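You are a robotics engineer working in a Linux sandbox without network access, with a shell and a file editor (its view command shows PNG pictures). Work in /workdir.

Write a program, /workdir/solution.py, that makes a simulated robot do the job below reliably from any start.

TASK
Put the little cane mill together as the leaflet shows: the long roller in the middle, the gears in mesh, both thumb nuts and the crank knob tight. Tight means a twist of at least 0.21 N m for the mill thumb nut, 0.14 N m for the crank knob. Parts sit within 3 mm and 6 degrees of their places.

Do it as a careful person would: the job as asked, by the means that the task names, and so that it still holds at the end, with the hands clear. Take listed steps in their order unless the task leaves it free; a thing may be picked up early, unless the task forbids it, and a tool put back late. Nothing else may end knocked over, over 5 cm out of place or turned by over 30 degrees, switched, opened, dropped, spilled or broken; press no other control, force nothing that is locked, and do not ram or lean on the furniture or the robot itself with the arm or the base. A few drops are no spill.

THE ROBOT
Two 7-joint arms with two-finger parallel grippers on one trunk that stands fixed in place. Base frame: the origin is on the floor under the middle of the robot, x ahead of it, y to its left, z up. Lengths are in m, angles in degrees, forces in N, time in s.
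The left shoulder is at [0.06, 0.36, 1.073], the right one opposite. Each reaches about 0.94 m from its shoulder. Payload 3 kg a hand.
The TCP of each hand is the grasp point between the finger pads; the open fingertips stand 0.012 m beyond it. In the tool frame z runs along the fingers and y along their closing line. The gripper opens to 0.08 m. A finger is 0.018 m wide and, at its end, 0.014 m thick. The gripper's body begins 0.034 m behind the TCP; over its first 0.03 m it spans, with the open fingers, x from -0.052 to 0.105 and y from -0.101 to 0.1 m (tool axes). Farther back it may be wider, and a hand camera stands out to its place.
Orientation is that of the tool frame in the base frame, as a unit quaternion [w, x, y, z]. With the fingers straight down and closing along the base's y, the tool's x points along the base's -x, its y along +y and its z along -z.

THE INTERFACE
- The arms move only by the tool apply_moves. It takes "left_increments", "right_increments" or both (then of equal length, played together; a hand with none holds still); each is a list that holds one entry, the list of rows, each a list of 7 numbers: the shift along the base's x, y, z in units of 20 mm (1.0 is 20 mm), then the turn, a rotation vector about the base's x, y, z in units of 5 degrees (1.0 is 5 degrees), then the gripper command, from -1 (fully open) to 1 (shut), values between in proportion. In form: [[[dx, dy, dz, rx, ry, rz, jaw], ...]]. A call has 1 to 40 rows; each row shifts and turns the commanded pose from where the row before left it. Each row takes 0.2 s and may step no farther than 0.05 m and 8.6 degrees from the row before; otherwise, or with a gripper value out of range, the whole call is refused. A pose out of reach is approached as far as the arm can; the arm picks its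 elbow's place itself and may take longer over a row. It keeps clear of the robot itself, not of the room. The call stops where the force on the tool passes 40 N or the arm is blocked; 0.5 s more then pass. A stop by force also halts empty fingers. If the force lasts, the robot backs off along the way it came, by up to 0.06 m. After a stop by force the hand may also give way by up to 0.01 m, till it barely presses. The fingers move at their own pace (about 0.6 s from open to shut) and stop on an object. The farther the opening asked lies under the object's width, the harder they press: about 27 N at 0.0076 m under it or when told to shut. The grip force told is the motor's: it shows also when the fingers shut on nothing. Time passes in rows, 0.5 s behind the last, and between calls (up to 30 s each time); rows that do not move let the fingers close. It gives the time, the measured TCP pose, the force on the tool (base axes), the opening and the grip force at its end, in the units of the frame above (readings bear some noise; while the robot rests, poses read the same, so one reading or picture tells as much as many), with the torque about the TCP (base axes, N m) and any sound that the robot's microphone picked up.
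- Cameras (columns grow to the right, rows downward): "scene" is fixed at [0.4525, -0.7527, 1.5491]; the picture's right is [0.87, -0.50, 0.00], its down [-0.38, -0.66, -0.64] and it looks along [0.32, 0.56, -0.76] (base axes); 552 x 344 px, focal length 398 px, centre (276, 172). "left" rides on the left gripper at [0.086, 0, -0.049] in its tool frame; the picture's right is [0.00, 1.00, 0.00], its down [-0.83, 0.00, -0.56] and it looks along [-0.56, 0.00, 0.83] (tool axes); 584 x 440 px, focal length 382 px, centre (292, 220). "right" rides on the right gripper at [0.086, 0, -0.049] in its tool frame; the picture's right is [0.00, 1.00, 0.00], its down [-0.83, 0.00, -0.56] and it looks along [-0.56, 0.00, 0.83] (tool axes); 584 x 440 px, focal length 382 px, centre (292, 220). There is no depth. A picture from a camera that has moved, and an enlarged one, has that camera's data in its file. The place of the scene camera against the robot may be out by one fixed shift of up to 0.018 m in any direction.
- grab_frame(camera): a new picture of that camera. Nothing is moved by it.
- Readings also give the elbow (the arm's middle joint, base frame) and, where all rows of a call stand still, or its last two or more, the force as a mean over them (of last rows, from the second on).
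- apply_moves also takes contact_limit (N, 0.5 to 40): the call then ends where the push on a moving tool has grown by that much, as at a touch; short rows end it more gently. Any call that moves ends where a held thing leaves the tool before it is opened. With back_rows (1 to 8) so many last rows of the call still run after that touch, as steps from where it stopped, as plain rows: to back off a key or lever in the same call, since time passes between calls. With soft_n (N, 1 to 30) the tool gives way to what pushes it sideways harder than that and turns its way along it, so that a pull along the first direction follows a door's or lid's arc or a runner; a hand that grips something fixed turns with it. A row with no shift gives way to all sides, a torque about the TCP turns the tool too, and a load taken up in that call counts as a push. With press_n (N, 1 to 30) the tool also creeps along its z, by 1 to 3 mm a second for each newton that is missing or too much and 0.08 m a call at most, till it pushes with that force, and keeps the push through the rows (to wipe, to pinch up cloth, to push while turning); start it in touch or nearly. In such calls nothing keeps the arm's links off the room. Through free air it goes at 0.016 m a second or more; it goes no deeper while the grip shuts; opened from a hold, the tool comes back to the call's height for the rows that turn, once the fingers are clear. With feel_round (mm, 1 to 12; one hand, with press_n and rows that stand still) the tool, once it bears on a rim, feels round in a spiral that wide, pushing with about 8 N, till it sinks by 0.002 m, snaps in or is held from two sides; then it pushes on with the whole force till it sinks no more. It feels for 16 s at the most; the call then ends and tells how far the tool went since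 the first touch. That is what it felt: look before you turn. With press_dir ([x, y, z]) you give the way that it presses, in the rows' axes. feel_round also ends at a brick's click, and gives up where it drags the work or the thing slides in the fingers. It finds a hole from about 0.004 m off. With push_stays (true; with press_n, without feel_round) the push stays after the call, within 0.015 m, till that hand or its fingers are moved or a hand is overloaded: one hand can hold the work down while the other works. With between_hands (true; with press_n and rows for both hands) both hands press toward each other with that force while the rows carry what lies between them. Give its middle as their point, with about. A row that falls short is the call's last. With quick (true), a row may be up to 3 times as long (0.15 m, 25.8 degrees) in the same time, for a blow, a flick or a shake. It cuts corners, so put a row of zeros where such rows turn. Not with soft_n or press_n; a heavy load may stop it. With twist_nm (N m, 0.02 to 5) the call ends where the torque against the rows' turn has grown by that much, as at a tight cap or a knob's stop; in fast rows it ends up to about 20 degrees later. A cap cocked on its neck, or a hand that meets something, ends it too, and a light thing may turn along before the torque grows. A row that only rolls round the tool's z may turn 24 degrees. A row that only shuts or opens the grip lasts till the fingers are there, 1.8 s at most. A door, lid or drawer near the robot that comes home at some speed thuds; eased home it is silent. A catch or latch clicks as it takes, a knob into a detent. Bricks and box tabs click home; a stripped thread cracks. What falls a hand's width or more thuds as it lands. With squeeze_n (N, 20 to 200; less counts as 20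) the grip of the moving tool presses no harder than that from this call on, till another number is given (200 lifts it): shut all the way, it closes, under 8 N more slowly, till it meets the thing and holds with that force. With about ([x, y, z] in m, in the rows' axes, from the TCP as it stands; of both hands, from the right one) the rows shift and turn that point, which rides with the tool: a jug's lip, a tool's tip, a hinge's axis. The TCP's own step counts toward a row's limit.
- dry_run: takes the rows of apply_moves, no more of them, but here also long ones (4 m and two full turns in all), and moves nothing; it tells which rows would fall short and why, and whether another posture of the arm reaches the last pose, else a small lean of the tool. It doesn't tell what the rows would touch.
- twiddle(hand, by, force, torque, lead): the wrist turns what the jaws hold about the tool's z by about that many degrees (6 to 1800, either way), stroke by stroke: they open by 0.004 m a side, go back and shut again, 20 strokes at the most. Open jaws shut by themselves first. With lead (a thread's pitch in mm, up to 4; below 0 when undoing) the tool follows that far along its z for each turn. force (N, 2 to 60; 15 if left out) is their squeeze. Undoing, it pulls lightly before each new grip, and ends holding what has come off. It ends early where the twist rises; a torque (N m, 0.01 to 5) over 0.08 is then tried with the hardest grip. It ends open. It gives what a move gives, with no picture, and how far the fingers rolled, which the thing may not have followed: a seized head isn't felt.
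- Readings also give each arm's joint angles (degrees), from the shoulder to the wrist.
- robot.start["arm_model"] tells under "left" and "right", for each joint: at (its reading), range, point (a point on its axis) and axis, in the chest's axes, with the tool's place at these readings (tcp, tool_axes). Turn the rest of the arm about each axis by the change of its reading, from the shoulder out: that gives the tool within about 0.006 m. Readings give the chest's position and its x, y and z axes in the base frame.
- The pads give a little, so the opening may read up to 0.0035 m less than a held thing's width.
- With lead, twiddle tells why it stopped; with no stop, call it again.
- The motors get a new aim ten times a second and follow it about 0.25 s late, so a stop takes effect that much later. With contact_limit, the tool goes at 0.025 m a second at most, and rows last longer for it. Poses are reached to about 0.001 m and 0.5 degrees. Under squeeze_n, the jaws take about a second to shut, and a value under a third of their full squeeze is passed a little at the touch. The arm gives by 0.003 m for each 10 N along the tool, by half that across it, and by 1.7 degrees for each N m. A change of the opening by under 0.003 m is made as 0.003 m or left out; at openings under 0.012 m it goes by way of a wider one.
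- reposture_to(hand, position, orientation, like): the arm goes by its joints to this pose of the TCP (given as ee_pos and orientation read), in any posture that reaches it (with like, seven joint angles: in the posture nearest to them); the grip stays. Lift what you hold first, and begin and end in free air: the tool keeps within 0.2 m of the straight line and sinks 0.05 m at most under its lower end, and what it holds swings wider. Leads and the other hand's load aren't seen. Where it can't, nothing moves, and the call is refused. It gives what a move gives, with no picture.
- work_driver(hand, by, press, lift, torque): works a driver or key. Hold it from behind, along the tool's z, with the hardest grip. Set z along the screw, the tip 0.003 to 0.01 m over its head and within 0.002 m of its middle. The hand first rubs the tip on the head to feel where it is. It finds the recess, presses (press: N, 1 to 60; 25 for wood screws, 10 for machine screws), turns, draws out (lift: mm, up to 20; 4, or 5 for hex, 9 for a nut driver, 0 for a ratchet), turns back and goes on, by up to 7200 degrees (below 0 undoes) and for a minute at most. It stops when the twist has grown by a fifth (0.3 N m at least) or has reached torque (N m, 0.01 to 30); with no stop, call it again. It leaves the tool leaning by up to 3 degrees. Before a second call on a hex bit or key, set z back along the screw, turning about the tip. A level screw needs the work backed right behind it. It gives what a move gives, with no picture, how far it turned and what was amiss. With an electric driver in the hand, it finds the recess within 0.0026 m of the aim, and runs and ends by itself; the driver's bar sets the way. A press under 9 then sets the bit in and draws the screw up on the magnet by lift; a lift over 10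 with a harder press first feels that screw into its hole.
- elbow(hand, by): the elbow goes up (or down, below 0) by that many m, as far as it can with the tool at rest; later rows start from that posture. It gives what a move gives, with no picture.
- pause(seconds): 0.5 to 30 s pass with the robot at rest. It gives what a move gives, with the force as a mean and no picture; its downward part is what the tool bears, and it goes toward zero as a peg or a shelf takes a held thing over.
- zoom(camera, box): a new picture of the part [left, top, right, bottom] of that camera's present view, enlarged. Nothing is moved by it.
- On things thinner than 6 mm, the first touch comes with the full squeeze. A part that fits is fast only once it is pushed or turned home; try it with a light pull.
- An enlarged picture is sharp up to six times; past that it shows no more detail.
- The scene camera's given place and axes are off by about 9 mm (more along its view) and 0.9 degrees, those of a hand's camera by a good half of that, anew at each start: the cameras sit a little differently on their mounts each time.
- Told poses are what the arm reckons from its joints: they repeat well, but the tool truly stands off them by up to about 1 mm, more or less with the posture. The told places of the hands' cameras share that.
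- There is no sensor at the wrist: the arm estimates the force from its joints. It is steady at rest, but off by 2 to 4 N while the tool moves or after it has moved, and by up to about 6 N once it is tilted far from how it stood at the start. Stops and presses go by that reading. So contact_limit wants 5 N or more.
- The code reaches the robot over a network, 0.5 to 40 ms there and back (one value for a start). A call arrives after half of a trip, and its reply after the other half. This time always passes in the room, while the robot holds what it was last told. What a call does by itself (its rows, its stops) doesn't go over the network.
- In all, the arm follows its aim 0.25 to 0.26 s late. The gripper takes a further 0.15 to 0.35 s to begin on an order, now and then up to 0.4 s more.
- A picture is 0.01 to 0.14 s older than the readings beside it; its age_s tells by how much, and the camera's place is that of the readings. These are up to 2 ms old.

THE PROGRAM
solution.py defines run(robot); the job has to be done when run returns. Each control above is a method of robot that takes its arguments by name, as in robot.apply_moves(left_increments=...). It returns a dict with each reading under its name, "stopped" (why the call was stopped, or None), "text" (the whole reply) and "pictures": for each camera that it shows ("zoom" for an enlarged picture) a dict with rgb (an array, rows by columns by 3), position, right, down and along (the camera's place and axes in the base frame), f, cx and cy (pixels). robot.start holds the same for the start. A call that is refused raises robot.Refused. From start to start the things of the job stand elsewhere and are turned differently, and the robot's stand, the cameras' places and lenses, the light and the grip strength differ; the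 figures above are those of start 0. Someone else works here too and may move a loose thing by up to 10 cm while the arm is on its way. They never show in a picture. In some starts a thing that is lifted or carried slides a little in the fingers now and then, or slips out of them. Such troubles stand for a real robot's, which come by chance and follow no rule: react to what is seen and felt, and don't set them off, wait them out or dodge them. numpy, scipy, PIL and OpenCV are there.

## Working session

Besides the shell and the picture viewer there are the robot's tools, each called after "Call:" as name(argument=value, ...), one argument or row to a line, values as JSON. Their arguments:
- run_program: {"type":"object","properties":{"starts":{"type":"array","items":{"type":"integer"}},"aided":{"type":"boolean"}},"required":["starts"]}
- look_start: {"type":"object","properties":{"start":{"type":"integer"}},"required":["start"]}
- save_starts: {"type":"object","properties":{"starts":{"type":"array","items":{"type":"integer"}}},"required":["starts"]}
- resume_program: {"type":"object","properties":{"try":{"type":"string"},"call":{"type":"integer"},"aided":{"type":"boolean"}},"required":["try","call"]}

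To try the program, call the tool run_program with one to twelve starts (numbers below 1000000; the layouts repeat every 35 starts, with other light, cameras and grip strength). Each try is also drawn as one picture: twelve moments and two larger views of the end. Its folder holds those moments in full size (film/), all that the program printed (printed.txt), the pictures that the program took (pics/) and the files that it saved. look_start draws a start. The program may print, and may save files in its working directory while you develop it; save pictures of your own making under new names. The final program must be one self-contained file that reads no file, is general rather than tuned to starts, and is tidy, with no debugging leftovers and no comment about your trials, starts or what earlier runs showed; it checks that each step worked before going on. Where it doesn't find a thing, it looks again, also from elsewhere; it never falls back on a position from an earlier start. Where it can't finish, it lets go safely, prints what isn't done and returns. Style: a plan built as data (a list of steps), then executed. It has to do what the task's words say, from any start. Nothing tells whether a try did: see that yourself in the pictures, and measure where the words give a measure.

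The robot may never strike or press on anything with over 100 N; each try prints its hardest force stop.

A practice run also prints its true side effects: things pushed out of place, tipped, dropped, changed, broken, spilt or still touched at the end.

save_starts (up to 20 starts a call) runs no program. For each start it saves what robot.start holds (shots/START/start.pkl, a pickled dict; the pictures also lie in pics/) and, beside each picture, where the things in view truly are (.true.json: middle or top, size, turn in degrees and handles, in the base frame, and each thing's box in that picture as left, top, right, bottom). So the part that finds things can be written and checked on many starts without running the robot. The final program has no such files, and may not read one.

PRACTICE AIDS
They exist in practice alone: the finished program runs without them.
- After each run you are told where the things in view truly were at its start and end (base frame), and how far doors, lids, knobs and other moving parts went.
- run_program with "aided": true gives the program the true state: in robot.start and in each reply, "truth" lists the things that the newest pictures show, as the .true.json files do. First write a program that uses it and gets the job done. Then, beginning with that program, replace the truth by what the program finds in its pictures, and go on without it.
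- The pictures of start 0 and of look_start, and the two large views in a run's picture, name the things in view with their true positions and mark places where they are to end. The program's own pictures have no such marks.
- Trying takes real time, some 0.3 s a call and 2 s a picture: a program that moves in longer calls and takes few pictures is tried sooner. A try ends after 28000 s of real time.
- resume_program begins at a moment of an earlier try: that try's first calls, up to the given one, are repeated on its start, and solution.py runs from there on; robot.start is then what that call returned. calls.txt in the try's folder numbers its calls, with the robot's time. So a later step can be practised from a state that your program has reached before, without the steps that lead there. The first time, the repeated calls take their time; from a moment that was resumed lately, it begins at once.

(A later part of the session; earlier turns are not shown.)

```bash
cd /workdir && cat src/e_bench.py
```

```text
# ---------------------------------------------------------------- the bench

TABLE, TRAY, TABLE_EDGE = 0.73, 0.734, 0.55
LEVELS = {BASE: TABLE, PLATE: TRAY + 0.008, SHORT_ROLLER: TRAY + 0.002, LONG_ROLLER: TRAY + 0.002}
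STOCK = {'left': {GEAR: 3, BUSH: 6, SHORT_ROLLER: 2, LONG_ROLLER: 1},
         'right': {PLATE: 1, NUT: 2, KNOB: 1, SPACER: 2, CRANK: 1}}
ROLLERS = (SHORT_ROLLER, LONG_ROLLER)
CELL, GRID = 0.004, (300, 500)


def cells(points):
    """The cells of the table's grid in which the points lie."""
    return tuple(np.clip(((points[:, :2] + [0, 1]) / CELL).astype(int), 0, np.array(GRID) - 1).T)


class Relief:
    """How high things stand on the table, each widened by a margin."""

    def __init__(self, points, margin):
        heights = np.full(GRID, TRAY + 0.02, np.float32)
        np.maximum.at(heights, cells(points), points[:, 2])
        size = 2 * round(margin / CELL) + 1
        self.heights = cv2.dilate(heights, cv2.getStructuringElement(cv2.MORPH_ELLIPSE, (size, size))) + margin

    def lift(self, points):
        """How far these points have to rise to pass over everything."""
        return float((self.heights[cells(points)] - points[:, 2]).max())


class Bench:
    """The two hands and what they know of the table: trays, loose parts and the mill so far."""

    def __init__(self, robot):
        self.robot = robot
        self.hands = {name: Hand(robot, name) for name in ('left', 'right')}
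        self.trays = {}
        self.loose = []
        self.homes = []
        self.last_seen = np.array([0.75, 0, TRAY])
        self.base = None
        self.fitted = []
        self.setbacks = 0
        self.dice = np.random.default_rng(0)

    @property
    def mill(self):
        if self.base is None:
            return []
        return [Thing(BASE, self.base)] + [self.placed(part) for part in self.fitted]

    def obstacles(self, but=None):
        """Points all over the mill, the loose parts and the trays' rims."""
        rims = [loop(list(outline / MM), TRAY / MM + 6, 6)[:, :3] for outline in self.trays.values()]
        return np.vstack([[0, 0, 0], *rims, *[thing.hull for thing in self.mill + self.loose if thing is not but]])

    def forget(self, thing):
        """Strikes the part off the loose ones; a search for it will begin where it was."""
        self.loose.remove(thing)
        self.last_seen = thing.middle

    def fitted_at(self, shapes, x):
        """The part of one of these shapes that was fitted last at that place along the row (mm)."""
        return [part for part in self.fitted if part.shape in shapes and abs(part.pose[0, 3] - x * MM) < 0.01][-1]

    def placed(self, part):
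        """A fitted part where it stands on the table."""
        return Thing(part.shape, self.base @ part.pose)

    def correct(self, part, seen):
        """Notes where in its play, and how turned, a fitted part has been seen."""
        pose = inverse(self.base) @ seen.pose
        part.pose = flat(*pose[:2, 3], part.pose[2, 3], yaw_of(pose))

    def rest_of_mill(self, part=None):
        """The mill without this fitted part, or without the base."""
        return [thing for thing, own in zip(self.mill, [None, *self.fitted]) if own is not part]

    def whim(self):
        """A random cost that makes each new attempt at a step go about it a little differently."""
        return self.setbacks * self.dice.uniform(0, 0.6)

    def other(self, hand):
        return self.hands['right' if hand.name == 'left' else 'left']

    def travel(self, hand, goal, margin=0.014):
        """Takes the hand up, over all that is in the way, and down to the goal."""
        if apart(self.other(hand).pose, goal) < 0.45:
            self.park(self.other(hand))
        relief, bulk = Relief(self.obstacles(), margin), hand.bulk
        start, end = hand.aim.copy(), goal.copy()
        lifts = [pose[2, 3] + relief.lift(apply(pose, bulk)) for pose in [start, *hand.stations(start, end, 0.01, 4)]]
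        if max(lifts) < min(start[2, 3], end[2, 3]):
            return hand.home_in(goal)
        start[2, 3] = end[2, 3] = max(*lifts, start[2, 3], end[2, 3])
        hand.home_in(start, end, goal)

    def hover(self, hand, goal):
        """Takes the hand as near to the goal as it gets with ease, and well clear of everything."""
        while hand.stretch(goal) > WRIST_REACH - 0.006:
            goal = shifted(goal, 0.01 * unit(hand.shoulder - goal[:3, 3]))
        self.travel(hand, shifted(goal, max(0.0, Relief(self.obstacles(), 0.02).lift(apply(goal, hand.bulk))) * UP))

    def park(self, hand):
        """Takes the hand out of the way, and straightens its arm out if that has wound itself up."""
        spot = frame((0.64 if hand.held else 0.48, 0.46 * hand.side, 1.05), tool_axes(0))
        if apart(hand.pose, spot) > 0.02:
            hand.go(shifted(hand.aim, max(0.0, 1.0 - hand.position[2]) * UP), spot)
        if hand.position[2] > 0.96 and (abs(hand.joints[2]) > 45 or not hand.is_at(spot)):
            hand.unwind(spot)
        if not hand.is_at(spot):
            raise Trouble(f'the {hand.name} hand does not get out of the way')

    def view_of(self, hand, point, distance, yaw=0.0, tilt=-8.0):
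        """Brings the camera to face the point, with the hand tilted as far as its reach asks."""
        poses = [hand.facing(np.array(point), yaw, t, distance) for t in np.arange(tilt, 40, 6)]
        self.hover(hand, next((pose for pose in poses if hand.strain(pose) < 0.7), poses[-1]))
        return hand.look()

    def note_tray(self, hand, view):
        """Keeps the outline of the blue tray on this hand's side."""
        soft = cv2.blur(view.rgb, (5, 5))
        grey = soft[~has_hue(soft, (0, 360), 0.2)].mean(0)
        blue = has_hue(soft * grey.mean() / grey, BLUE, 0.23)
        mask = cv2.morphologyEx(blue.astype(np.uint8), cv2.MORPH_OPEN, np.ones((13, 13)))
        contours = cv2.findContours(mask, cv2.RETR_EXTERNAL, cv2.CHAIN_APPROX_SIMPLE)[0]
        if contours:
            outline = view.on_level(max(contours, key=cv2.contourArea)[:, 0] + 0.5, TRAY + 0.008)[:, :2]
            if not view.shows(np.insert(outline, 2, TRAY + 0.008, 1)).all():
                outline = np.vstack([outline, self.trays.get(hand.name, outline)])
            self.trays[hand.name] = cv2.convexHull(outline.astype(np.float32))[:, 0]

    def recognise(self, hand, view, shapes, closely):
        """The upright parts of these shapes at the hand's tray; closely, each is confirmed in an enlarged picture."""
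        found = []
        for shape in shapes:
            slack, span = (4, 4, 4, 0, 0, 10), (2, 2, 0, 0, 0, shape.period / 2 if shape.round_top else 0)
            for thing, _ in candidates(view, shape, LEVELS.get(shape, TRAY)):
                thing, share = settle(view, thing, slack, span)
                if share < 0.8 * CONVINCING or cv2.pointPolygonTest(self.trays[hand.name], thing.pose[:2, 3], True) < -0.07:
                    continue
                if closely and view.shows(thing.hull).mean() > 0.95:
                    thing, share = settle_alike(hand.look(thing.hull), thing, slack, span)
                    if share > CONVINCING:
                        found.append((share, thing))
                elif not closely:
                    found.append((share, thing))
        kept = []
        for _, thing in sorted(found, key=lambda pair: -pair[0]):
            if not any(overlap(thing, other) for other in kept):
                kept.append(thing)
        return kept

    def take_stock(self, hand, view, shapes):
        """Brings the list of loose parts up to date with what this view shows."""
        found = self.recognise(hand, view, shapes, closely=True)
        self.loose = found + [old for old in self.loose if not any(overlap(old, new) for new in found)
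                              and not (old.shape in shapes and view.clearly_shows(old.hull))]

    def known(self, shape):
        return [thing for thing in self.loose if thing.shape is shape]

    def misses(self, shape):
        """Whether a part of this shape is neither fitted nor known to lie somewhere."""
        return sum(thing.shape is shape for thing in self.loose + self.fitted) < {**STOCK['left'], **STOCK['right']}[shape]

    def lacking(self, hand):
        """The shapes of which this hand's tray should hold more than have been seen."""
        shapes = [shape for shape in STOCK[hand.name] if self.misses(shape)]
        return list({*shapes, *ROLLERS}) if set(shapes) & set(ROLLERS) else shapes

    def tray_view(self, hand, ahead=0.0, aside=0.0, distance=0.38):
        middle = np.array(cv2.minAreaRect(self.trays[hand.name])[0]) + (ahead, aside)
        view = self.view_of(hand, (*middle, TRAY), distance)
        self.note_tray(hand, view)
        return view

    def find_tray(self, hand):
        """Finds the hand's tray, and roughly what is on it."""
        for aside in (0.27, 0.45):
            if hand.name not in self.trays:
                self.note_tray(hand, self.view_of(hand, (0.75, aside * hand.side, TRAY), 0.42))
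        if hand.name not in self.trays:
            raise Trouble(f'there is no tray on the {hand.name}')
        seen = self.recognise(hand, self.tray_view(hand, 0.02), list(STOCK[hand.name]), closely=False)
        self.loose = [thing for thing in self.loose if thing.shape not in STOCK[hand.name]]
        self.loose += [t for t in seen if cv2.pointPolygonTest(self.trays[hand.name], t.pose[:2, 3], False) > 0]

    def survey(self, hand):
        """Finds all the parts on the hand's tray."""
        shapes = list(STOCK[hand.name])
        stations = ((0.02, 0, 0.38), (0.16, 0, 0.36), (0.16, -0.09, 0.34), (0.16, 0.09, 0.34), (0, 0.07, 0.33), (0, -0.07, 0.33))
        for station in stations:
            self.take_stock(hand, self.tray_view(hand, *station), shapes)
            shapes = self.lacking(hand)
            if not shapes:
                break
        self.homes += [Thing(thing.shape, thing.pose) for thing in self.loose if thing.shape in STOCK[hand.name]]

    def calibrate(self, hand):
        """Finds how the camera sits on the hand, from several views of the flat parts."""
        marks = [t for t in self.loose if t.shape in STOCK[hand.name] and t.shape in (GEAR, BUSH, NUT, PLATE)]
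        if len(marks) < 2:
            raise Trouble(f'too few parts on the {hand.name} tray')
        middle = np.mean([thing.top.mean(0) for thing in marks], 0)
        rolls = [frame(middle + 0.125 * UP, tool_axes(yaw)) for yaw in (0, 85, -85)]
        swings = [hand.facing(middle, 0, tilt, distance) for tilt, distance in ((-8, 0.33), (20, 0.2), (-18, 0.2))]
        views = []
        for pose in rolls + [pose for pose in swings if hand.strain(pose) < 0.9]:
            self.travel(hand, pose)
            views.append(hand.look())
            hand.mount, moved, error = adjust_mount(views, marks, len(rolls))
            for thing, better in zip(marks, moved):
                thing.pose = better.pose
        if error > 0.6:
            raise Trouble(f"the {hand.name} camera's views do not agree")

    def find_base(self, hand):
        """Searches between the trays for the base, with what has been built on it."""
        gap = np.mean([outline[:, 1].mean() for outline in self.trays.values()])
        around = (0.78, gap) if self.base is None else self.base[:2, 3]
        for ahead, aside in ((0, 0), (0.06, -0.1), (0.06, 0.1), (-0.1, 0)):
            view = self.view_of(hand, (around[0] + ahead, around[1] + aside, TABLE + 0.03), 0.36)
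            if self.spot_base(view):
                return
        raise Trouble('the base is not to be seen')

    def spot_base(self, view):
        before = self.base
        seeds = [thing.pose for shape in (BASE, BASE_OUTLINE) for thing, _ in candidates(view, shape, TABLE, most=3)]
        best = (0.8 * CONVINCING, None)
        for self.base in [pose @ flat(0, 0, 0, yaw) for pose in seeds + ([] if before is None else [before])
                          for yaw in ((0, 180) if self.fitted else (0,))]:
            share = self.refit(view, (4, 4, 0, 0, 0, 2))
            kept = before is not None and abs(wrap(yaw_of(self.base) - yaw_of(before))) < 90
            best = max(best, (share + 0.04 * kept, self.base), key=first)
        self.base = before if best[1] is None else best[1]
        return best[1] is not None

    def refit(self, view, span, spot=(0, 0, 30)):
        """Fits the whole mill to the view, so that it is truest at that spot of it (mm).

        Returns the share of its edges that were found.
        """
        pivot = self.base @ frame(np.array(spot) * MM)
        motion, share = fit(view, self.mill, pivot, (4, 4, 3, 0.6, 0.6, 2), span)
        self.base = upright(motion @ pivot) @ frame(-np.array(spot) * MM)
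        return share
```

```bash
cd /workdir && cat src/f_tow.py src/g_handling.py
```

```text
# ---------------------------------------------------------------- drawing the base within reach

SWERVE = 4.6  # how far the base turns (rad) for each m that a stud is pulled sideways
FOOTPRINT = np.vstack([oblong(120, 55, 0, 12), oblong(16, 72, 0, 12)])[:, :2]


def towed(places, end, directions, step):
    """Base places (rows of x, y, yaw in rad) after the stud at that end is pulled one step."""
    def along(yaws):
        return end * STUD * MM * np.stack([np.cos(yaws), np.sin(yaws)], -1)

    sideways = end * np.sin(directions - places[:, 2])
    yaws = places[:, 2] + SWERVE * step * sideways
    studs = places[:, :2] + along(places[:, 2]) + step * np.stack([np.cos(directions), np.sin(directions)], -1)
    return np.column_stack([studs - along(yaws), yaws])


class Towing:
    """Plans pulls on the studs that bring the base where both hands work on it with ease."""

    def __init__(self, bench):
        self.bench = bench
        taken = np.zeros(GRID, np.uint8)
        for outline in bench.trays.values():
            cv2.fillConvexPoly(taken, np.column_stack(cells(outline)[::-1]).astype(np.int32), 1)
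        for thing in bench.loose:
            taken[cells(thing.hull)] = 1
        taken[:int((TABLE_EDGE - 0.012) / CELL)] = 1
        self.free = (cv2.distanceTransform(1 - taken, cv2.DIST_L2, 5) - cv2.distanceTransform(taken, cv2.DIST_L2, 5)) * CELL

    @staticmethod
    def spots(places, points):
        """Where these points of the base lie, for each place."""
        cos, sin = np.cos(places[:, 2:]), np.sin(places[:, 2:])
        return places[:, None, :2] + np.stack([cos * points[:, 0] - sin * points[:, 1],
                                               sin * points[:, 0] + cos * points[:, 1]], -1)

    def room(self, places):
        spots = self.spots(places, FOOTPRINT)
        return self.free[cells(spots.reshape(-1, 2))].reshape(len(places), -1).min(1)

    def shortfall(self, places):
        """By how much the studs and the holes lie beyond easy reach."""
        def beyond(hand, offset, reach):
            spots = self.spots(places, np.array([[-offset, 0], [offset, 0]]) * MM)
            return np.linalg.norm(spots - self.bench.hands[hand].shoulder[:2], axis=2).max(1) - reach

        return np.maximum(beyond('right', STUD, 0.782), beyond('left', PITCH, 0.782))

    def first_pull(self):
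        """The stud's end and the way to pull it, or None if pulling gains nothing."""
        base = self.bench.base
        places = np.array([[*base[:2, 3], np.radians(yaw_of(base))]])
        if self.shortfall(places)[0] < 0.004:
            return None
        least_room = min(0.012, self.room(places)[0] - 0.001)
        best, choice = self.shortfall(places)[0] - 0.004, None
        costs, firsts = np.zeros(1), None
        for _ in range(3):
            reached = []
            for end in (-1, 1):
                source = np.repeat(np.arange(len(places)), 24)
                directions = np.tile(np.radians(np.arange(0, 360, 15)), len(places))
                now = places[source]
                studs = self.spots(now, np.array([[end * STUD * MM, 0]]))[:, 0]
                reach = np.min([np.linalg.norm(studs - hand.shoulder[:2], axis=1) for hand in self.bench.hands.values()], 0)
                alive = reach < 0.87
                fees = costs[source] + 0.003 + 0.2 * np.maximum(reach - 0.795, 0)
                rates = 0.03 + 0.1 * np.maximum(-end * np.cos(directions - now[:, 2]), 0)
                for length in np.arange(0.01, 0.205, 0.01):
                    now, source, directions, fees, rates = (v[alive] for v in (now, source, directions, fees, rates))
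                    now = towed(towed(now, end, directions, 0.005), end, directions, 0.005)
                    alive = self.room(now) >= least_room if len(now) else np.zeros(0, bool)
                    pulls = firsts[source] if firsts is not None else np.column_stack(
                        [np.full(len(now), end), length * np.cos(directions), length * np.sin(directions)])
                    reached.append(np.column_stack([now, fees + rates * length, pulls])[alive])
            reached = np.vstack(reached)
            if not len(reached):
                break
            totals = np.maximum(self.shortfall(reached[:, :3]), -0.008) + reached[:, 3] \
                + 0.5 * np.maximum(0.012 - self.room(reached[:, :3]), 0)
            reached, totals = reached[totals.argsort()], np.sort(totals)
            if totals[0] < best:
                best, choice = totals[0], (int(reached[0, 4]), np.array([*reached[0, 5:], 0]))
            distinct = np.sort(np.unique(np.round(reached[:, :3] / (0.02, 0.02, 0.2)), axis=0, return_index=True)[1])[:120]
            places, costs, firsts = reached[distinct, :3], reached[distinct, 3], reached[distinct, 4:]
        return choice


def pull_stud(bench, end, shift):
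    """Takes a stud by its smooth part and slides the base along the table."""
    def stud():
        return apply(bench.base, np.array([end * STUD, 0, 112]) * MM)

    def askew(axes):
        """How much of the pull the pads would have to carry by friction alone."""
        return abs(unit(shift) @ axes[:, 0])

    def cost(option):
        hand, axes = option
        poses = [frame(stud() + share * shift, axes) for share in (0, 1)]
        tight = max(0.02 - clearance(pose, 0.04, loose) for pose in poses)
        strain = max(hand.strain(pose) for pose in poses)
        return max(0.3 * strain, 20 * (strain - 0.9)) + 200 * max(tight, 0) + 2 * askew(axes) ** 2 + 3 * (1 + axes[2, 2])

    loose = np.vstack([thing.hull for thing in bench.loose])
    hand, axes = min(((hand, tool_axes(yaw, tilt)) for hand in bench.hands.values() if not hand.held
                      for yaw in range(-120, 121, 10) for tilt in (0, 12, 24)), key=cost)
    if askew(axes) > 0.6:
        shift = unit(shift) * min(np.linalg.norm(shift), 0.04)
    hand.jaws(0.045)
    bench.travel(hand, frame(stud() + 0.07 * UP, axes))
    before = stud()
    if bench.refit(hand.look(), (5, 5, 0, 0, 0, 3)) < CONVINCING or np.linalg.norm(stud() - before) > 0.012:
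        return
    hand.move(frame(stud() + 0.05 * UP, axes))
    if not hand.go(frame(stud(), axes), pace=0.005, contact_limit=10):
        hand.jaws(0)
        if hand.width > 0.005:
            hand.go(shifted(hand.aim, shift * (1 + 0.003 / np.linalg.norm(shift))), pace=0.004, contact_limit=26)
    hand.let_go(0.035)
    hand.rise(0.06)


def draw_base_near(bench):
    for _ in range(9):
        bench.find_base(bench.hands['right'])
        pull = Towing(bench).first_pull()
        if pull is None:
            return
        pull_stud(bench, *pull)
    raise Trouble('the base could not be drawn within reach')
# ---------------------------------------------------------------- taking and placing

@dataclass
class Grip:
    """How a part is held: its width there, how high over its foot the fingertips end (mm),
    the hand's yaws and tilts to choose from, and how far along the part the hand sits (mm)."""
    width: float
    tips: float
    yaws: tuple = (0,)
    tilts: tuple = (0, 10, 20, 30)
    along: float = 0

    def poses(self):
        """The tool's poses in the part's frame."""
        for yaw, tilt in itertools.product(self.yaws, self.tilts):
            height = self.tips + 12 * np.cos(np.radians(tilt)) + 9 * abs(np.sin(np.radians(tilt)))
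            yield frame(np.array([self.along, 0, height]) * MM, tool_axes(yaw, tilt))


GRIPS = {
    BUSH: Grip(26, 11.5), SHORT_ROLLER: Grip(9.8, 107, tilts=(0, 12, 18, 24, 30)),
    LONG_ROLLER: Grip(9.8, 110, tilts=(0, 12, 18, 24, 30)), SPACER: Grip(20, 80),
    PLATE: Grip(40, 2.5, tilts=(0,), along=32), NUT: Grip(30, 3, tilts=(0,)),
    GEAR: Grip(47.3, 4, yaws=(15, 45, 75), tilts=(0, 10)), CRANK: Grip(24, 3, yaws=(0, -10, 10), tilts=(0, 10, 20)),
    KNOB: Grip(28, 7.5, tilts=(0,))}
GAP = 0.006  # between each open finger and the part
HOVER = 0.01  # between a carried part and what it goes onto


def turns(pose, period):
    """The poses in which a part with this period looks the same."""
    return [pose @ flat(0, 0, 0, yaw) for yaw in np.arange(0, 360, period or 15)]


def awkwardness(hand, tool, width, obstacles):
    """How little the hand would like to come down to this pose: 0 is easy, from 10 on it can't be done."""
    strain = max(hand.strain(tool), hand.strain(shifted(tool, 0.1 * UP)) - 0.1)
    if strain > 0.95:
        return 20 + strain
    room = min(clearance(shifted(tool, height * UP), width, obstacles) for height in (0, 0.025, 0.06))
    twist = abs(hand.swing_and_yaw(tool)[1] - hand.middle_yaw(tool) + WRIST_MIDDLE * hand.side)
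    return strain ** 2 + twist / 300 + 3 * max(0.0, 1 - room / 0.008) ** 2 + (10 if room < 0.0005 else 0)


def nearby(points, pose, radius=0.17):
    return points[np.linalg.norm(points[:, :2] - pose[:2, 3], axis=1) < radius]


def take(bench, hand, thing, tool, width):
    """Picks the part up with the tool at this pose in the part's frame, where it is that wide."""
    shape = thing.shape
    hand.jaws(width + 2 * GAP)
    hover = shifted(thing.pose @ tool, 0.04 * UP)
    bench.travel(hand, shifted(hover, max(0.0, thing.hull[:, 2].max() + 0.02 - hover[2, 3]) * UP))
    bench.forget(thing)
    view, others = hand.look(thing.hull), bench.mill + bench.loose
    seen, share = settle_alike(view, thing, (3, 3, 1.5, 0, 0, 4), (5, 5, 2, 0, 0, 6 if shape.period else 0), others)
    if share < 0.85:
        tipped, tipped_share = settle_freely(view, seen, others, 0.6)
        if tipped_share > max(share + 0.1, 0.7) and separation(seen, tipped) < 0.008:
            seen, share = tipped, tipped_share
    if share < CONVINCING:
        raise Trouble(f'the {shape.name} is no longer where it was')
    goal = seen.pose @ tool
    hand.home_in(shifted(goal, 0.022 * UP))
    if hand.go(goal, pace=0.005, contact_limit=9) and hand.position[2] > goal[2, 3] + 0.002:
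        raise Trouble(f'the fingers met something beside the {shape.name}')
    if not hand.closes_on(width):
        raise Trouble(f'the fingers did not close on the {shape.name}')
    hand.hold(seen)
    hand.rise(0.03, pace=0.008)


def gauge(hand, others):
    """Measures how the part sits in the fingers. Returns whether the picture showed that."""
    load = hand.load
    sideways = unit(np.cross(hand.pose[:3, 1], load.pose[:3, 2]))
    pivot = frame(hand.position, np.column_stack([sideways, np.cross(load.pose[:3, 2], sideways), load.pose[:3, 2]]))
    view = hand.look(load.hull)
    fits = [fit(view, [load], pivot, (2, 1, 2, 0.5, 2, 2), span, others) for span in ((1.5, 1, 1.5, 0, 2, 0), (8, 0, 8, 0, 15, 0))]
    motion, share = fits[int(fits[1][1] > fits[0][1] + 0.05)]
    if share > CONVINCING:
        hand.held = Thing(load.shape, inverse(hand.pose) @ motion @ load.pose)
    return share > CONVINCING


def lower(hand, seat, entry, until=-0.006):
    """Lowers the load from just over the entry till it bears. Returns how much it stays short of its seat."""
    goal = seat @ inverse(hand.held.pose)
    for limit in (9, 13):
        poses = [hand.aim]
        for height, pace in ((entry - 0.004, 0.002), (0.004, 0.004), (-0.006, 0.0015)):
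            height = max(height, until)
            if goal[2, 3] + height < poses[-1][2, 3] - 1e-4:
                poses += hand.stations(poses[-1], frame((*hand.aim[:2, 3], goal[2, 3] + height), hand.aim[:3, :3]), pace, 8)
        hand.play(poses[1:], contact_limit=limit)
        short = hand.position[2] - goal[2, 3]
        if not max(until, 0) + 0.003 < short < entry - 0.004:
            break
    return short


def feed(hand, seat, entry, until=-0.006):
    """Lowers the load, feeling round wherever it stops on a rim. Returns whether it came down far enough."""
    enough = until + 0.003 if until > 0 else np.clip(0.35 * entry, 0.003, 0.0055)
    for feelings in range(4):
        short = lower(hand, seat, entry, until)
        if short < enough or feelings == 3:
            break
        height = hand.position[2]
        hand.feel_round()
        if hand.position[2] > height - 0.001:
            return False
    return -0.0045 < short < enough


def release(bench, hand):
    bench.last_seen = hand.load.middle
    hand.let_go(hand.width + 1.5 * GAP)
    hand.rise(0.045, pace=0.015)
```

```bash
cd /workdir && cat src/h_steps.py src/p_plan.py
```

```text
# ---------------------------------------------------------------- the kinds of step

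OFFSET_YAWS, SQUARE_YAWS = tuple(range(15, 360, 30)), (0, 90, 180, 270)


@dataclass
class Fit:
    """One part goes to its seat, x along the row and level over the table (mm).

    entry is the height over the seat at which it first meets the mill, onto the shape that it meets,
    mark the radius and the level of what it meets on that, and yaws the turns at which it may sit.
    """
    hand: str
    shape: Shape
    x: float
    level: float
    entry: float
    onto: Shape
    mark: tuple
    yaws: tuple = tuple(range(0, 360, 15))

    @property
    def name(self):
        return f'fit the {self.shape.name} at {self.x:+} mm, {self.level} mm up'

    def seat(self, bench, yaw=0):
        return bench.base @ flat(self.x * MM, 0, self.level * MM, yaw)

    def choices(self, bench):
        return self.yaws

    def hover(self, seat):
        return shifted(seat, (self.entry * MM + HOVER) * UP)

    def marked(self, bench):
        return apply(bench.base, ring(self.mark[0], self.mark[1] + 0.5, self.x)[:, :3])

    def receiver(self, bench):
        """The fitted part that this one goes onto; None for the base."""
        return None if self.onto is BASE else bench.fitted_at([self.onto], 0 if self.onto is PLATE else self.x)

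    def is_seated(self, bench, thing):
        off = inverse(self.seat(bench)) @ thing.pose
        return np.abs(off[:3, 3]).max() < 0.0035 and lean_of(off) < 9

    def note_seated(self, bench, pose):
        bench.fitted.append(Thing(self.shape, flat(self.x * MM, 0, self.level * MM, yaw_of(inverse(bench.base) @ pose))))

    def gather(self, bench, hand):
        """Finds the parts of this shape that have gone astray and sets them right. Returns whether one sits in the seat."""
        for _ in range(6):
            if bench.misses(self.shape):
                hints = [shifted(self.seat(bench, yaw), share * self.entry * MM * UP)
                         for yaw in self.choices(bench)[:3 if self.shape.period else 1] for share in (0, 0.5, 1)]
                thing = search(bench, self.shape, hints)
                if thing and self.is_seated(bench, thing):
                    self.note_seated(bench, thing.pose)
                    return True
                bench.loose += [thing] if thing else []
            astray = [thing for thing in bench.known(self.shape) if not is_handy(bench, hand, thing)]
            if not any(set_right(bench, thing) for thing in astray):
                break
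        for thing in astray:
            if thing in bench.loose and (is_on_mill(bench, thing) or astray == bench.known(self.shape)):
                bench.forget(thing)
                raise Trouble(f'the {self.shape.name} lies where no hand can set it right')
        return False

    def choose(self, bench, hand):
        """The part to take, the tool's pose on it and the yaw at which to seat it."""
        grip, mill = GRIPS[self.shape], bench.mill
        width = grip.width * MM + 2 * GAP
        there = nearby(bench.obstacles(), self.seat(bench))
        things = [thing for thing in bench.known(self.shape) if is_handy(bench, hand, thing)]

        def cost_of_seating(tool, yaw):
            seat = self.seat(bench, yaw)
            cost = awkwardness(hand, seat @ tool, width - GAP, there) + bench.whim()
            if cost < 10:
                camera = hand.camera_at(self.hover(seat) @ tool)
                for weight, points in ((6, Thing(self.shape, self.hover(seat)).top), (2, self.marked(bench))):
                    cost += weight * (1 - camera.unhidden(points, mill).mean())
            return cost

        options = []
        for tool in grip.poses():
            seating, yaw = min((cost_of_seating(tool, yaw), yaw) for yaw in self.choices(bench))
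            for thing in things:
                here = nearby(bench.obstacles(but=thing), thing.pose)
                options += [(seating + awkwardness(hand, pose @ tool, width, here) + 6 * (1 + tool[2, 2]) + bench.whim(),
                             thing, pose, tool, yaw) for pose in turns(thing.pose, self.shape.period)]
        if not options:
            raise Trouble(f'no {self.shape.name} is to be had')
        _, thing, thing.pose, tool, yaw = min(options, key=first)
        return thing, tool, yaw

    def sight(self, bench, hand, yaw):
        """Measures the mill from where the hand will bring the part. Returns the seat."""
        spot = np.array([self.x, 0, self.mark[1]])
        if bench.refit(hand.look(), (4, 4, 3, 0, 0, 1), spot) < 0.6 * CONVINCING:
            raise Trouble('the mill is not where it was')
        return self.sight_closely(bench, hand, yaw) if self.mark[0] < STUD else self.seat(bench, yaw)

    def sight_closely(self, bench, hand, yaw):
        part, mark = self.receiver(bench), self.marked(bench)
        view = hand.look(mark, margin=0.012)
        motion, share = fit(view, [bench.placed(part) if part else bench.mill[0]], view.facing(mark.mean(0)),
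                            (1, 1, 0.1, 0, 0, 0), (2, 2, 0, 0, 0, 0), bench.rest_of_mill(part), grain=0.3)
        return motion @ self.seat(bench, yaw) if share > 0.8 * CONVINCING else self.seat(bench, yaw)

    def insert(self, bench, hand, seat):
        return feed(hand, seat, self.entry * MM)

    def check(self, bench, hand, seat):
        thing = Thing(self.shape, seat)
        view, top = hand.look(thing.hull), self.shape.height * UP
        seen, share = settle(view, thing, (2, 2, 2, 1, 1, 3), (2, 2, 3, 0, 0, 0), bench.mill)
        if share < CONVINCING:
            seen, share = settle_freely(view, seen, bench.mill, 0.6)
        if share < CONVINCING or lean_of(seen.pose) > 9 or np.abs(apply(seen.pose, top) - apply(seat, top)).max() > 0.0035:
            raise Trouble(f'the {self.shape.name} is not seen in its seat')

    def __call__(self, bench):
        hand, width = bench.hands[self.hand], GRIPS[self.shape].width * MM
        if self.gather(bench, hand):
            return
        thing, tool, yaw = self.choose(bench, hand)
        hand.jaws(width + 2 * GAP)
        bench.travel(hand, self.hover(self.seat(bench, yaw)) @ tool)
        seat = self.sight(bench, hand, yaw)
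        take(bench, hand, thing, tool, width)
        for _ in range(3):
            bench.travel(hand, self.hover(seat) @ inverse(hand.held.pose))
            if not gauge(hand, bench.mill):
                raise Trouble(f'the {self.shape.name} does not sit well in the fingers')
            hand.home_in(self.hover(seat) @ inverse(hand.held.pose), pace=0.005, spin=3)
            if self.insert(bench, hand, seat):
                break
        else:
            raise Trouble(f'the {self.shape.name} does not go in')
        seat = flat(*seat[:3, 3], yaw_of(hand.load.pose))
        release(bench, hand)
        self.check(bench, hand, seat)
        self.note_seated(bench, seat)


@dataclass
class FitOnSquare(Fit):
    """The part goes onto a roller's square as that stands."""

    def choices(self, bench):
        return yaw_of(self.receiver(bench).pose) + np.array(SQUARE_YAWS)

    def sight_closely(self, bench, hand, yaw):
        part, seat = self.receiver(bench), self.seat(bench, yaw)
        roller = bench.placed(part)
        view = hand.look(roller.hull[roller.hull[:, 2] > seat[2, 3] - 0.005])
        seen, share = settle_turned(view, roller, (1, 1, 0.5, 0, 0, 10), bench.rest_of_mill(part), 15)
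        if share < CONVINCING:
            raise Trouble("the roller's square is not to be seen")
        bench.correct(part, seen)
        return flat(*seen.pose[:2, 3], seat[2, 3], yaw_of(seat) + wrap(yaw_of(seen.pose) - yaw_of(seat), 90))


@dataclass
class FitInMesh(FitOnSquare):
    """The gears go on in the order of x. Each is turned into mesh with the last one, and then drawn back
    as far as the roller's play goes, to leave room for the next."""

    def partners(self, bench):
        return [part for part in bench.fitted if part.shape is GEAR][-1:]

    def sight_closely(self, bench, hand, yaw):
        for part in self.partners(bench):
            gear = bench.placed(part)
            seen, share = settle(hand.look(gear.hull), gear, (1, 1, 0.5, 0, 0, 5), (1.5, 1.5, 0, 0, 0, 15),
                                 bench.rest_of_mill(part), 0.4)
            if share > CONVINCING:
                bench.correct(part, seen)
        return super().sight_closely(bench, hand, yaw)

    def miss(self, bench, seat):
        """By how much a gear in this seat has to be turned to give the teeth most room."""
        other = bench.placed(self.partners(bench)[0]).pose
        bearing = np.degrees(np.arctan2(*(seat - other)[1::-1, 3]))
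        return wrap(2 * bearing + 15 - yaw_of(other) - yaw_of(seat), 30)

    def mesh(self, bench, hand, seat):
        """Lowers the gear that is started on its square, turned and drawn aside in several ways till it goes down."""
        if not feed(hand, seat, self.entry * MM, GEAR.height - 0.001):
            return False
        miss, entry = self.miss(bench, seat), GEAR.height + 0.001
        for away, extra in ((1, 0), (0, 0), (1.6, 0), (0.7, 3), (0.7, -3), (1.4, 5), (1.4, -5)):
            aside = shifted(seat, away * MM * bench.base[:3, 0])
            beyond, wanted = (aside @ flat(0, 0, entry, yaw) @ inverse(hand.held.pose)
                              for yaw in (miss + extra + np.clip(miss, -5, 5), miss + extra))
            hand.go(frame((*hand.aim[:2, 3], wanted[2, 3]), hand.aim[:3, :3]), beyond, wanted, pace=0.004, spin=3)
            if abs(lower(hand, seat, entry)) < 0.0045:
                return True
        raise Trouble('the gear does not go into mesh')

    def insert(self, bench, hand, seat):
        if not (self.mesh(bench, hand, seat) if self.partners(bench) else super().insert(bench, hand, seat)):
            return False
        if self.x < PITCH:
            hand.go(shifted(hand.pose, np.array([0, 0, 0.3 * MM]) - 1.5 * MM * bench.base[:3, 0]), pace=0.001)
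        bench.correct(self.receiver(bench), hand.load)
        return True


@dataclass
class Tighten:
    """The part that rests on its thread is screwed down to its level (mm) with that pitch, and tightened (N m)."""
    hand: str
    shape: Shape
    x: float
    level: float
    pitch: float
    twist: float
    lift = 3.5

    @property
    def name(self):
        return f'tighten the {self.shape.name} at {self.x:+} mm'

    @property
    def opening(self):
        return GRIPS[self.shape].width * MM + 0.008

    def grip_point(self, place, level):
        return np.array([*place[:2], TABLE + level + (GRIPS[self.shape].tips + 12) * MM])

    def locate(self, bench, hand, yaw):
        """Looks at the part from just above. Returns where it is to be gripped once it is down, and how far that is."""
        part = bench.fitted_at([self.shape], self.x)
        thing = bench.placed(part)
        hand.jaws(self.opening)
        bench.travel(hand, frame(self.grip_point(thing.pose[:3, 3], part.pose[2, 3] + 0.03), tool_axes(yaw)), margin=0.008)
        seen, share = settle(hand.look(thing.hull), thing, (1.5, 1.5, 3, 0, 0, 0), (4, 4, 9, 0, 0, 0), grain=0.4)
        if share < CONVINCING:
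            raise Trouble(f'the {self.shape.name} is not on its thread')
        part.pose[2, 3] = max(seen.pose[2, 3] - TABLE, self.level * MM)
        return self.grip_point(seen.pose[:3, 3], self.level * MM), seen.pose[2, 3] - TABLE - self.level * MM

    def free_yaw(self, bench, hand):
        """The yaw about which the hand has most room to turn at the part."""
        spot = self.grip_point(apply(bench.base, [self.x * MM, 0, 0]), self.level * MM)
        obstacles = nearby(bench.obstacles(), frame(spot))
        obstacles = obstacles[obstacles[:, 2] > spot[2] + 0.01]
        middle = hand.middle_yaw(frame(spot, FINGERS_DOWN))
        return max(middle + np.arange(-90, 91, 10), key=lambda yaw: -abs(yaw - middle) * 1e-5 + min(
            clearance(frame(spot, tool_axes(yaw + extra)), None, obstacles) for extra in range(-30, 31, 10)))

    def run_down(self, bench, hand):
        """Spins the part with a light grip till it sinks no more, held high so that the hand clears its neighbours."""
        before = np.inf
        for _ in range(9):
            spot, height = self.locate(bench, hand, self.free_yaw(bench, hand))
            if height < 0.002 and before - height < 0.0005:
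                return
            hand.home_in(frame(spot + (max(height, 0) + self.lift * MM) * UP, hand.aim[:3, :3]), pace=0.008)
            stopped = hand.twiddle(np.clip((height / MM + 1) / self.pitch * 360, 400, 900), self.pitch)
            hand.rise(0.02)
            if stopped and height < 0.004:
                return
            before = height
        raise Trouble(f'the {self.shape.name} does not run down its thread')

    def stroke(self, hand, spot, start, end, spin):
        """Grips the part hard at one yaw, turns it to the other and lets go. Returns the twist that it bore there."""
        if hand.roll_to(start):
            raise Trouble(f'the hand met something beside the {self.shape.name}')
        hand.home_in(frame(spot, tool_axes(start)), pace=0.008)
        hand.jaws(0)
        if hand.width < self.opening - 0.014:
            raise Trouble(f'the fingers did not close on the {self.shape.name}')
        hand.roll_to(end, spin)
        loaded = hand.torque[2]
        hand.jaws(self.opening)
        return loaded - hand.torque[2]

    def pull_tight(self, hand, spot, yaw):
        """Strokes so short that the pads' give bounds the twist, six to a rib of the knurling.

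        The twist peaks once a rib and one reading may be well off, so the best two in a row count, as a mean over
        the ribs. Returns False if the part still runs free.
        """
        twists = []
        for rib in range(5):
            for end in yaw + np.arange(8, -22, -5):
                length = 4 + 48 * self.twist * min(1.0, 25 / hand.strength) ** 0.5
                twists.append(self.stroke(hand, spot, end + length, end, spin=2))
            if np.mean(twists[-6:]) < 0.04:
                return False
            around = np.reshape(twists, (-1, 6))[-3:].mean(0)
            peak = (around + np.roll(around, 1)).max() / 2
            if rib and peak > self.twist * (1.6, 1.3, 1.0, 0.85)[rib - 1]:
                return True
        raise Trouble(f'the {self.shape.name} does not get tight')

    def tighten(self, bench, hand):
        yaw = self.free_yaw(bench, hand)
        tight = self.pull_tight(hand, self.locate(bench, hand, yaw)[0], yaw)
        hand.rise(0.05)
        return tight

    def __call__(self, bench):
        hand = bench.hands[self.hand]
        for _ in range(4):
            self.run_down(bench, hand)
            if self.tighten(bench, hand):
                return
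        raise Trouble(f'the {self.shape.name} does not come to bear')


@dataclass
class TightenOnCrank(Tighten):
    """The crank would turn along, so it is brought round to that heading, where the other hand stands in its way."""
    heading: float = 120
    lift = 1

    def see_crank(self, bench, hand):
        part = bench.fitted_at([CRANK], 0)
        crank = bench.placed(part)
        view = bench.view_of(hand, crank.pose[:3, 3], 0.3)
        seen, share = settle_turned(view, crank, (2, 2, 1, 0, 0, 4), bench.rest_of_mill(part), 8)
        if share < 0.8 * CONVINCING:
            raise Trouble('the crank is not to be seen')
        bench.correct(part, seen)
        return seen.pose

    def bring_round(self, bench, hand):
        """Turns the crank by its knob till it points near the heading. Returns its pose."""
        for _ in range(12):
            crank = self.see_crank(bench, hand)
            ahead = (yaw_of(crank) - self.heading + 25) % 360 - 25
            if ahead < 25:
                return crank
            yaw = self.free_yaw(bench, hand)
            spot, _ = self.locate(bench, hand, yaw)
            for _ in range(2):
                self.stroke(hand, spot, yaw + ahead / 4, yaw - ahead / 4, spin=8)
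            hand.rise(0.05)
        raise Trouble('the crank does not come round')

    def tighten(self, bench, hand):
        helper = bench.other(hand)
        crank = self.bring_round(bench, hand)
        spot, _ = self.locate(bench, hand, yaw_of(crank))
        stop = frame(apply(crank, np.array([74, 0, 45]) * MM), tool_axes(yaw_of(crank) - 180, 55))
        before = stop @ frame(-0.09 * UP)
        helper.jaws(0.036)
        helper.move(before)
        if helper.go(stop, pace=0.005, contact_limit=8):
            raise Trouble("the fingers met the crank's handle")
        tight = self.pull_tight(hand, spot, hand.swing_and_yaw(hand.aim)[1])
        helper.jaws(0.05)
        helper.move(before, pace=0.015)
        hand.rise(0.05)
        return tight


# ---------------------------------------------------------------- the plan

@dataclass
class Chore:
    """A step that is one action on the whole bench."""
    name: str
    action: object

    def __call__(self, bench):
        self.action(bench)


def get_to_know(name):
    def action(bench):
        hand = bench.hands[name]
        bench.find_tray(hand)
        bench.calibrate(hand)
        bench.survey(hand)
    return action


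OUTER, STUDS = (-PITCH, PITCH), (-STUD, STUD)
PLAN = [
    Chore('look over the left tray', get_to_know('left')),
    Chore('look over the right tray', get_to_know('right')),
    Chore('draw the base within reach', draw_base_near),
    Chore('look for what has fallen over', find_the_fallen),
    *[Fit('left', BUSH, x, 20, 10, BASE, (11, 30)) for x in HOLES],
    *[Fit('left', SHORT_ROLLER, x, 22, 16, BUSH, (10, 38), OFFSET_YAWS) for x in OUTER],
    Fit('left', LONG_ROLLER, 0, 22, 16, BUSH, (10, 38), SQUARE_YAWS),
    *[Fit('right', SPACER, x, 18, 120, BASE, (3, 138)) for x in STUDS],
    Fit('right', PLATE, 0, 110, 61, BASE, (STUD, 138), (0, 180)),
    *[Fit('left', BUSH, x, 110, 36, PLATE, (11, 120)) for x in OUTER],
    Fit('left', BUSH, 0, 110, 61, PLATE, (11, 120)),
    *[step for x in STUDS for step in (Fit('right', NUT, x, 128, 10, BASE, (3, 138)),
                                       Tighten('right', NUT, x, 120, pitch=1.25, twist=0.21))],
    FitInMesh('left', GEAR, -PITCH, 128, 18, SHORT_ROLLER, (5, 145)),
    FitInMesh('left', GEAR, 0, 128, 43, LONG_ROLLER, (5, 157)),
    FitInMesh('left', GEAR, PITCH, 128, 18, SHORT_ROLLER, (5, 145)),
    FitOnSquare('right', CRANK, 0, 142, 29, LONG_ROLLER, (5, 157)),
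    Fit('right', KNOB, 0, 162, 8, LONG_ROLLER, (2, 170)),
    TightenOnCrank('right', KNOB, 0, 157, pitch=1.0, twist=0.14),
]
ATTEMPTS = 7


# ---------------------------------------------------------------- carrying it out

def free_hands(bench):
    """Backs both hands off from whatever they were at, and sets down what they hold."""
    for hand in bench.hands.values():
        if not hand.held:
            hand.let_go(hand.width + 2 * GAP)
        hand.go(shifted(hand.aim, max(0.0, min(0.06, 1.0 - hand.position[2])) * UP), pace=0.01)
    for hand in bench.hands.values():
        if hand.held:
            put_away(bench, hand)


def carry_out(bench, step):
    """Tries the step till it works, with the bench put in order after each setback. Returns whether it did."""
    for bench.setbacks in range(ATTEMPTS):
        try:
            if bench.setbacks:
                free_hands(bench)
                if bench.base is not None:
                    bench.find_base(bench.hands['right'])
            step(bench)
            return True
        except (Trouble, ValueError, bench.robot.Refused) as trouble:
            print(f'{step.name}: {trouble}')
            if isinstance(trouble, Slip):
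                bench.last_seen = trouble.place
    return False


def withdraw(bench):
    free_hands(bench)
    for hand in bench.hands.values():
        bench.park(hand)


def run(robot):
    bench = Bench(robot)
    to_do = list(PLAN)
    while to_do and carry_out(bench, to_do[0]):
        to_do.pop(0)
    last = Chore('take the hands clear', withdraw)
    if not carry_out(bench, last):
        to_do.append(last)
    print('Not done: ' + '; '.join(step.name for step in to_do) if to_do else 'The mill is put together.')
```

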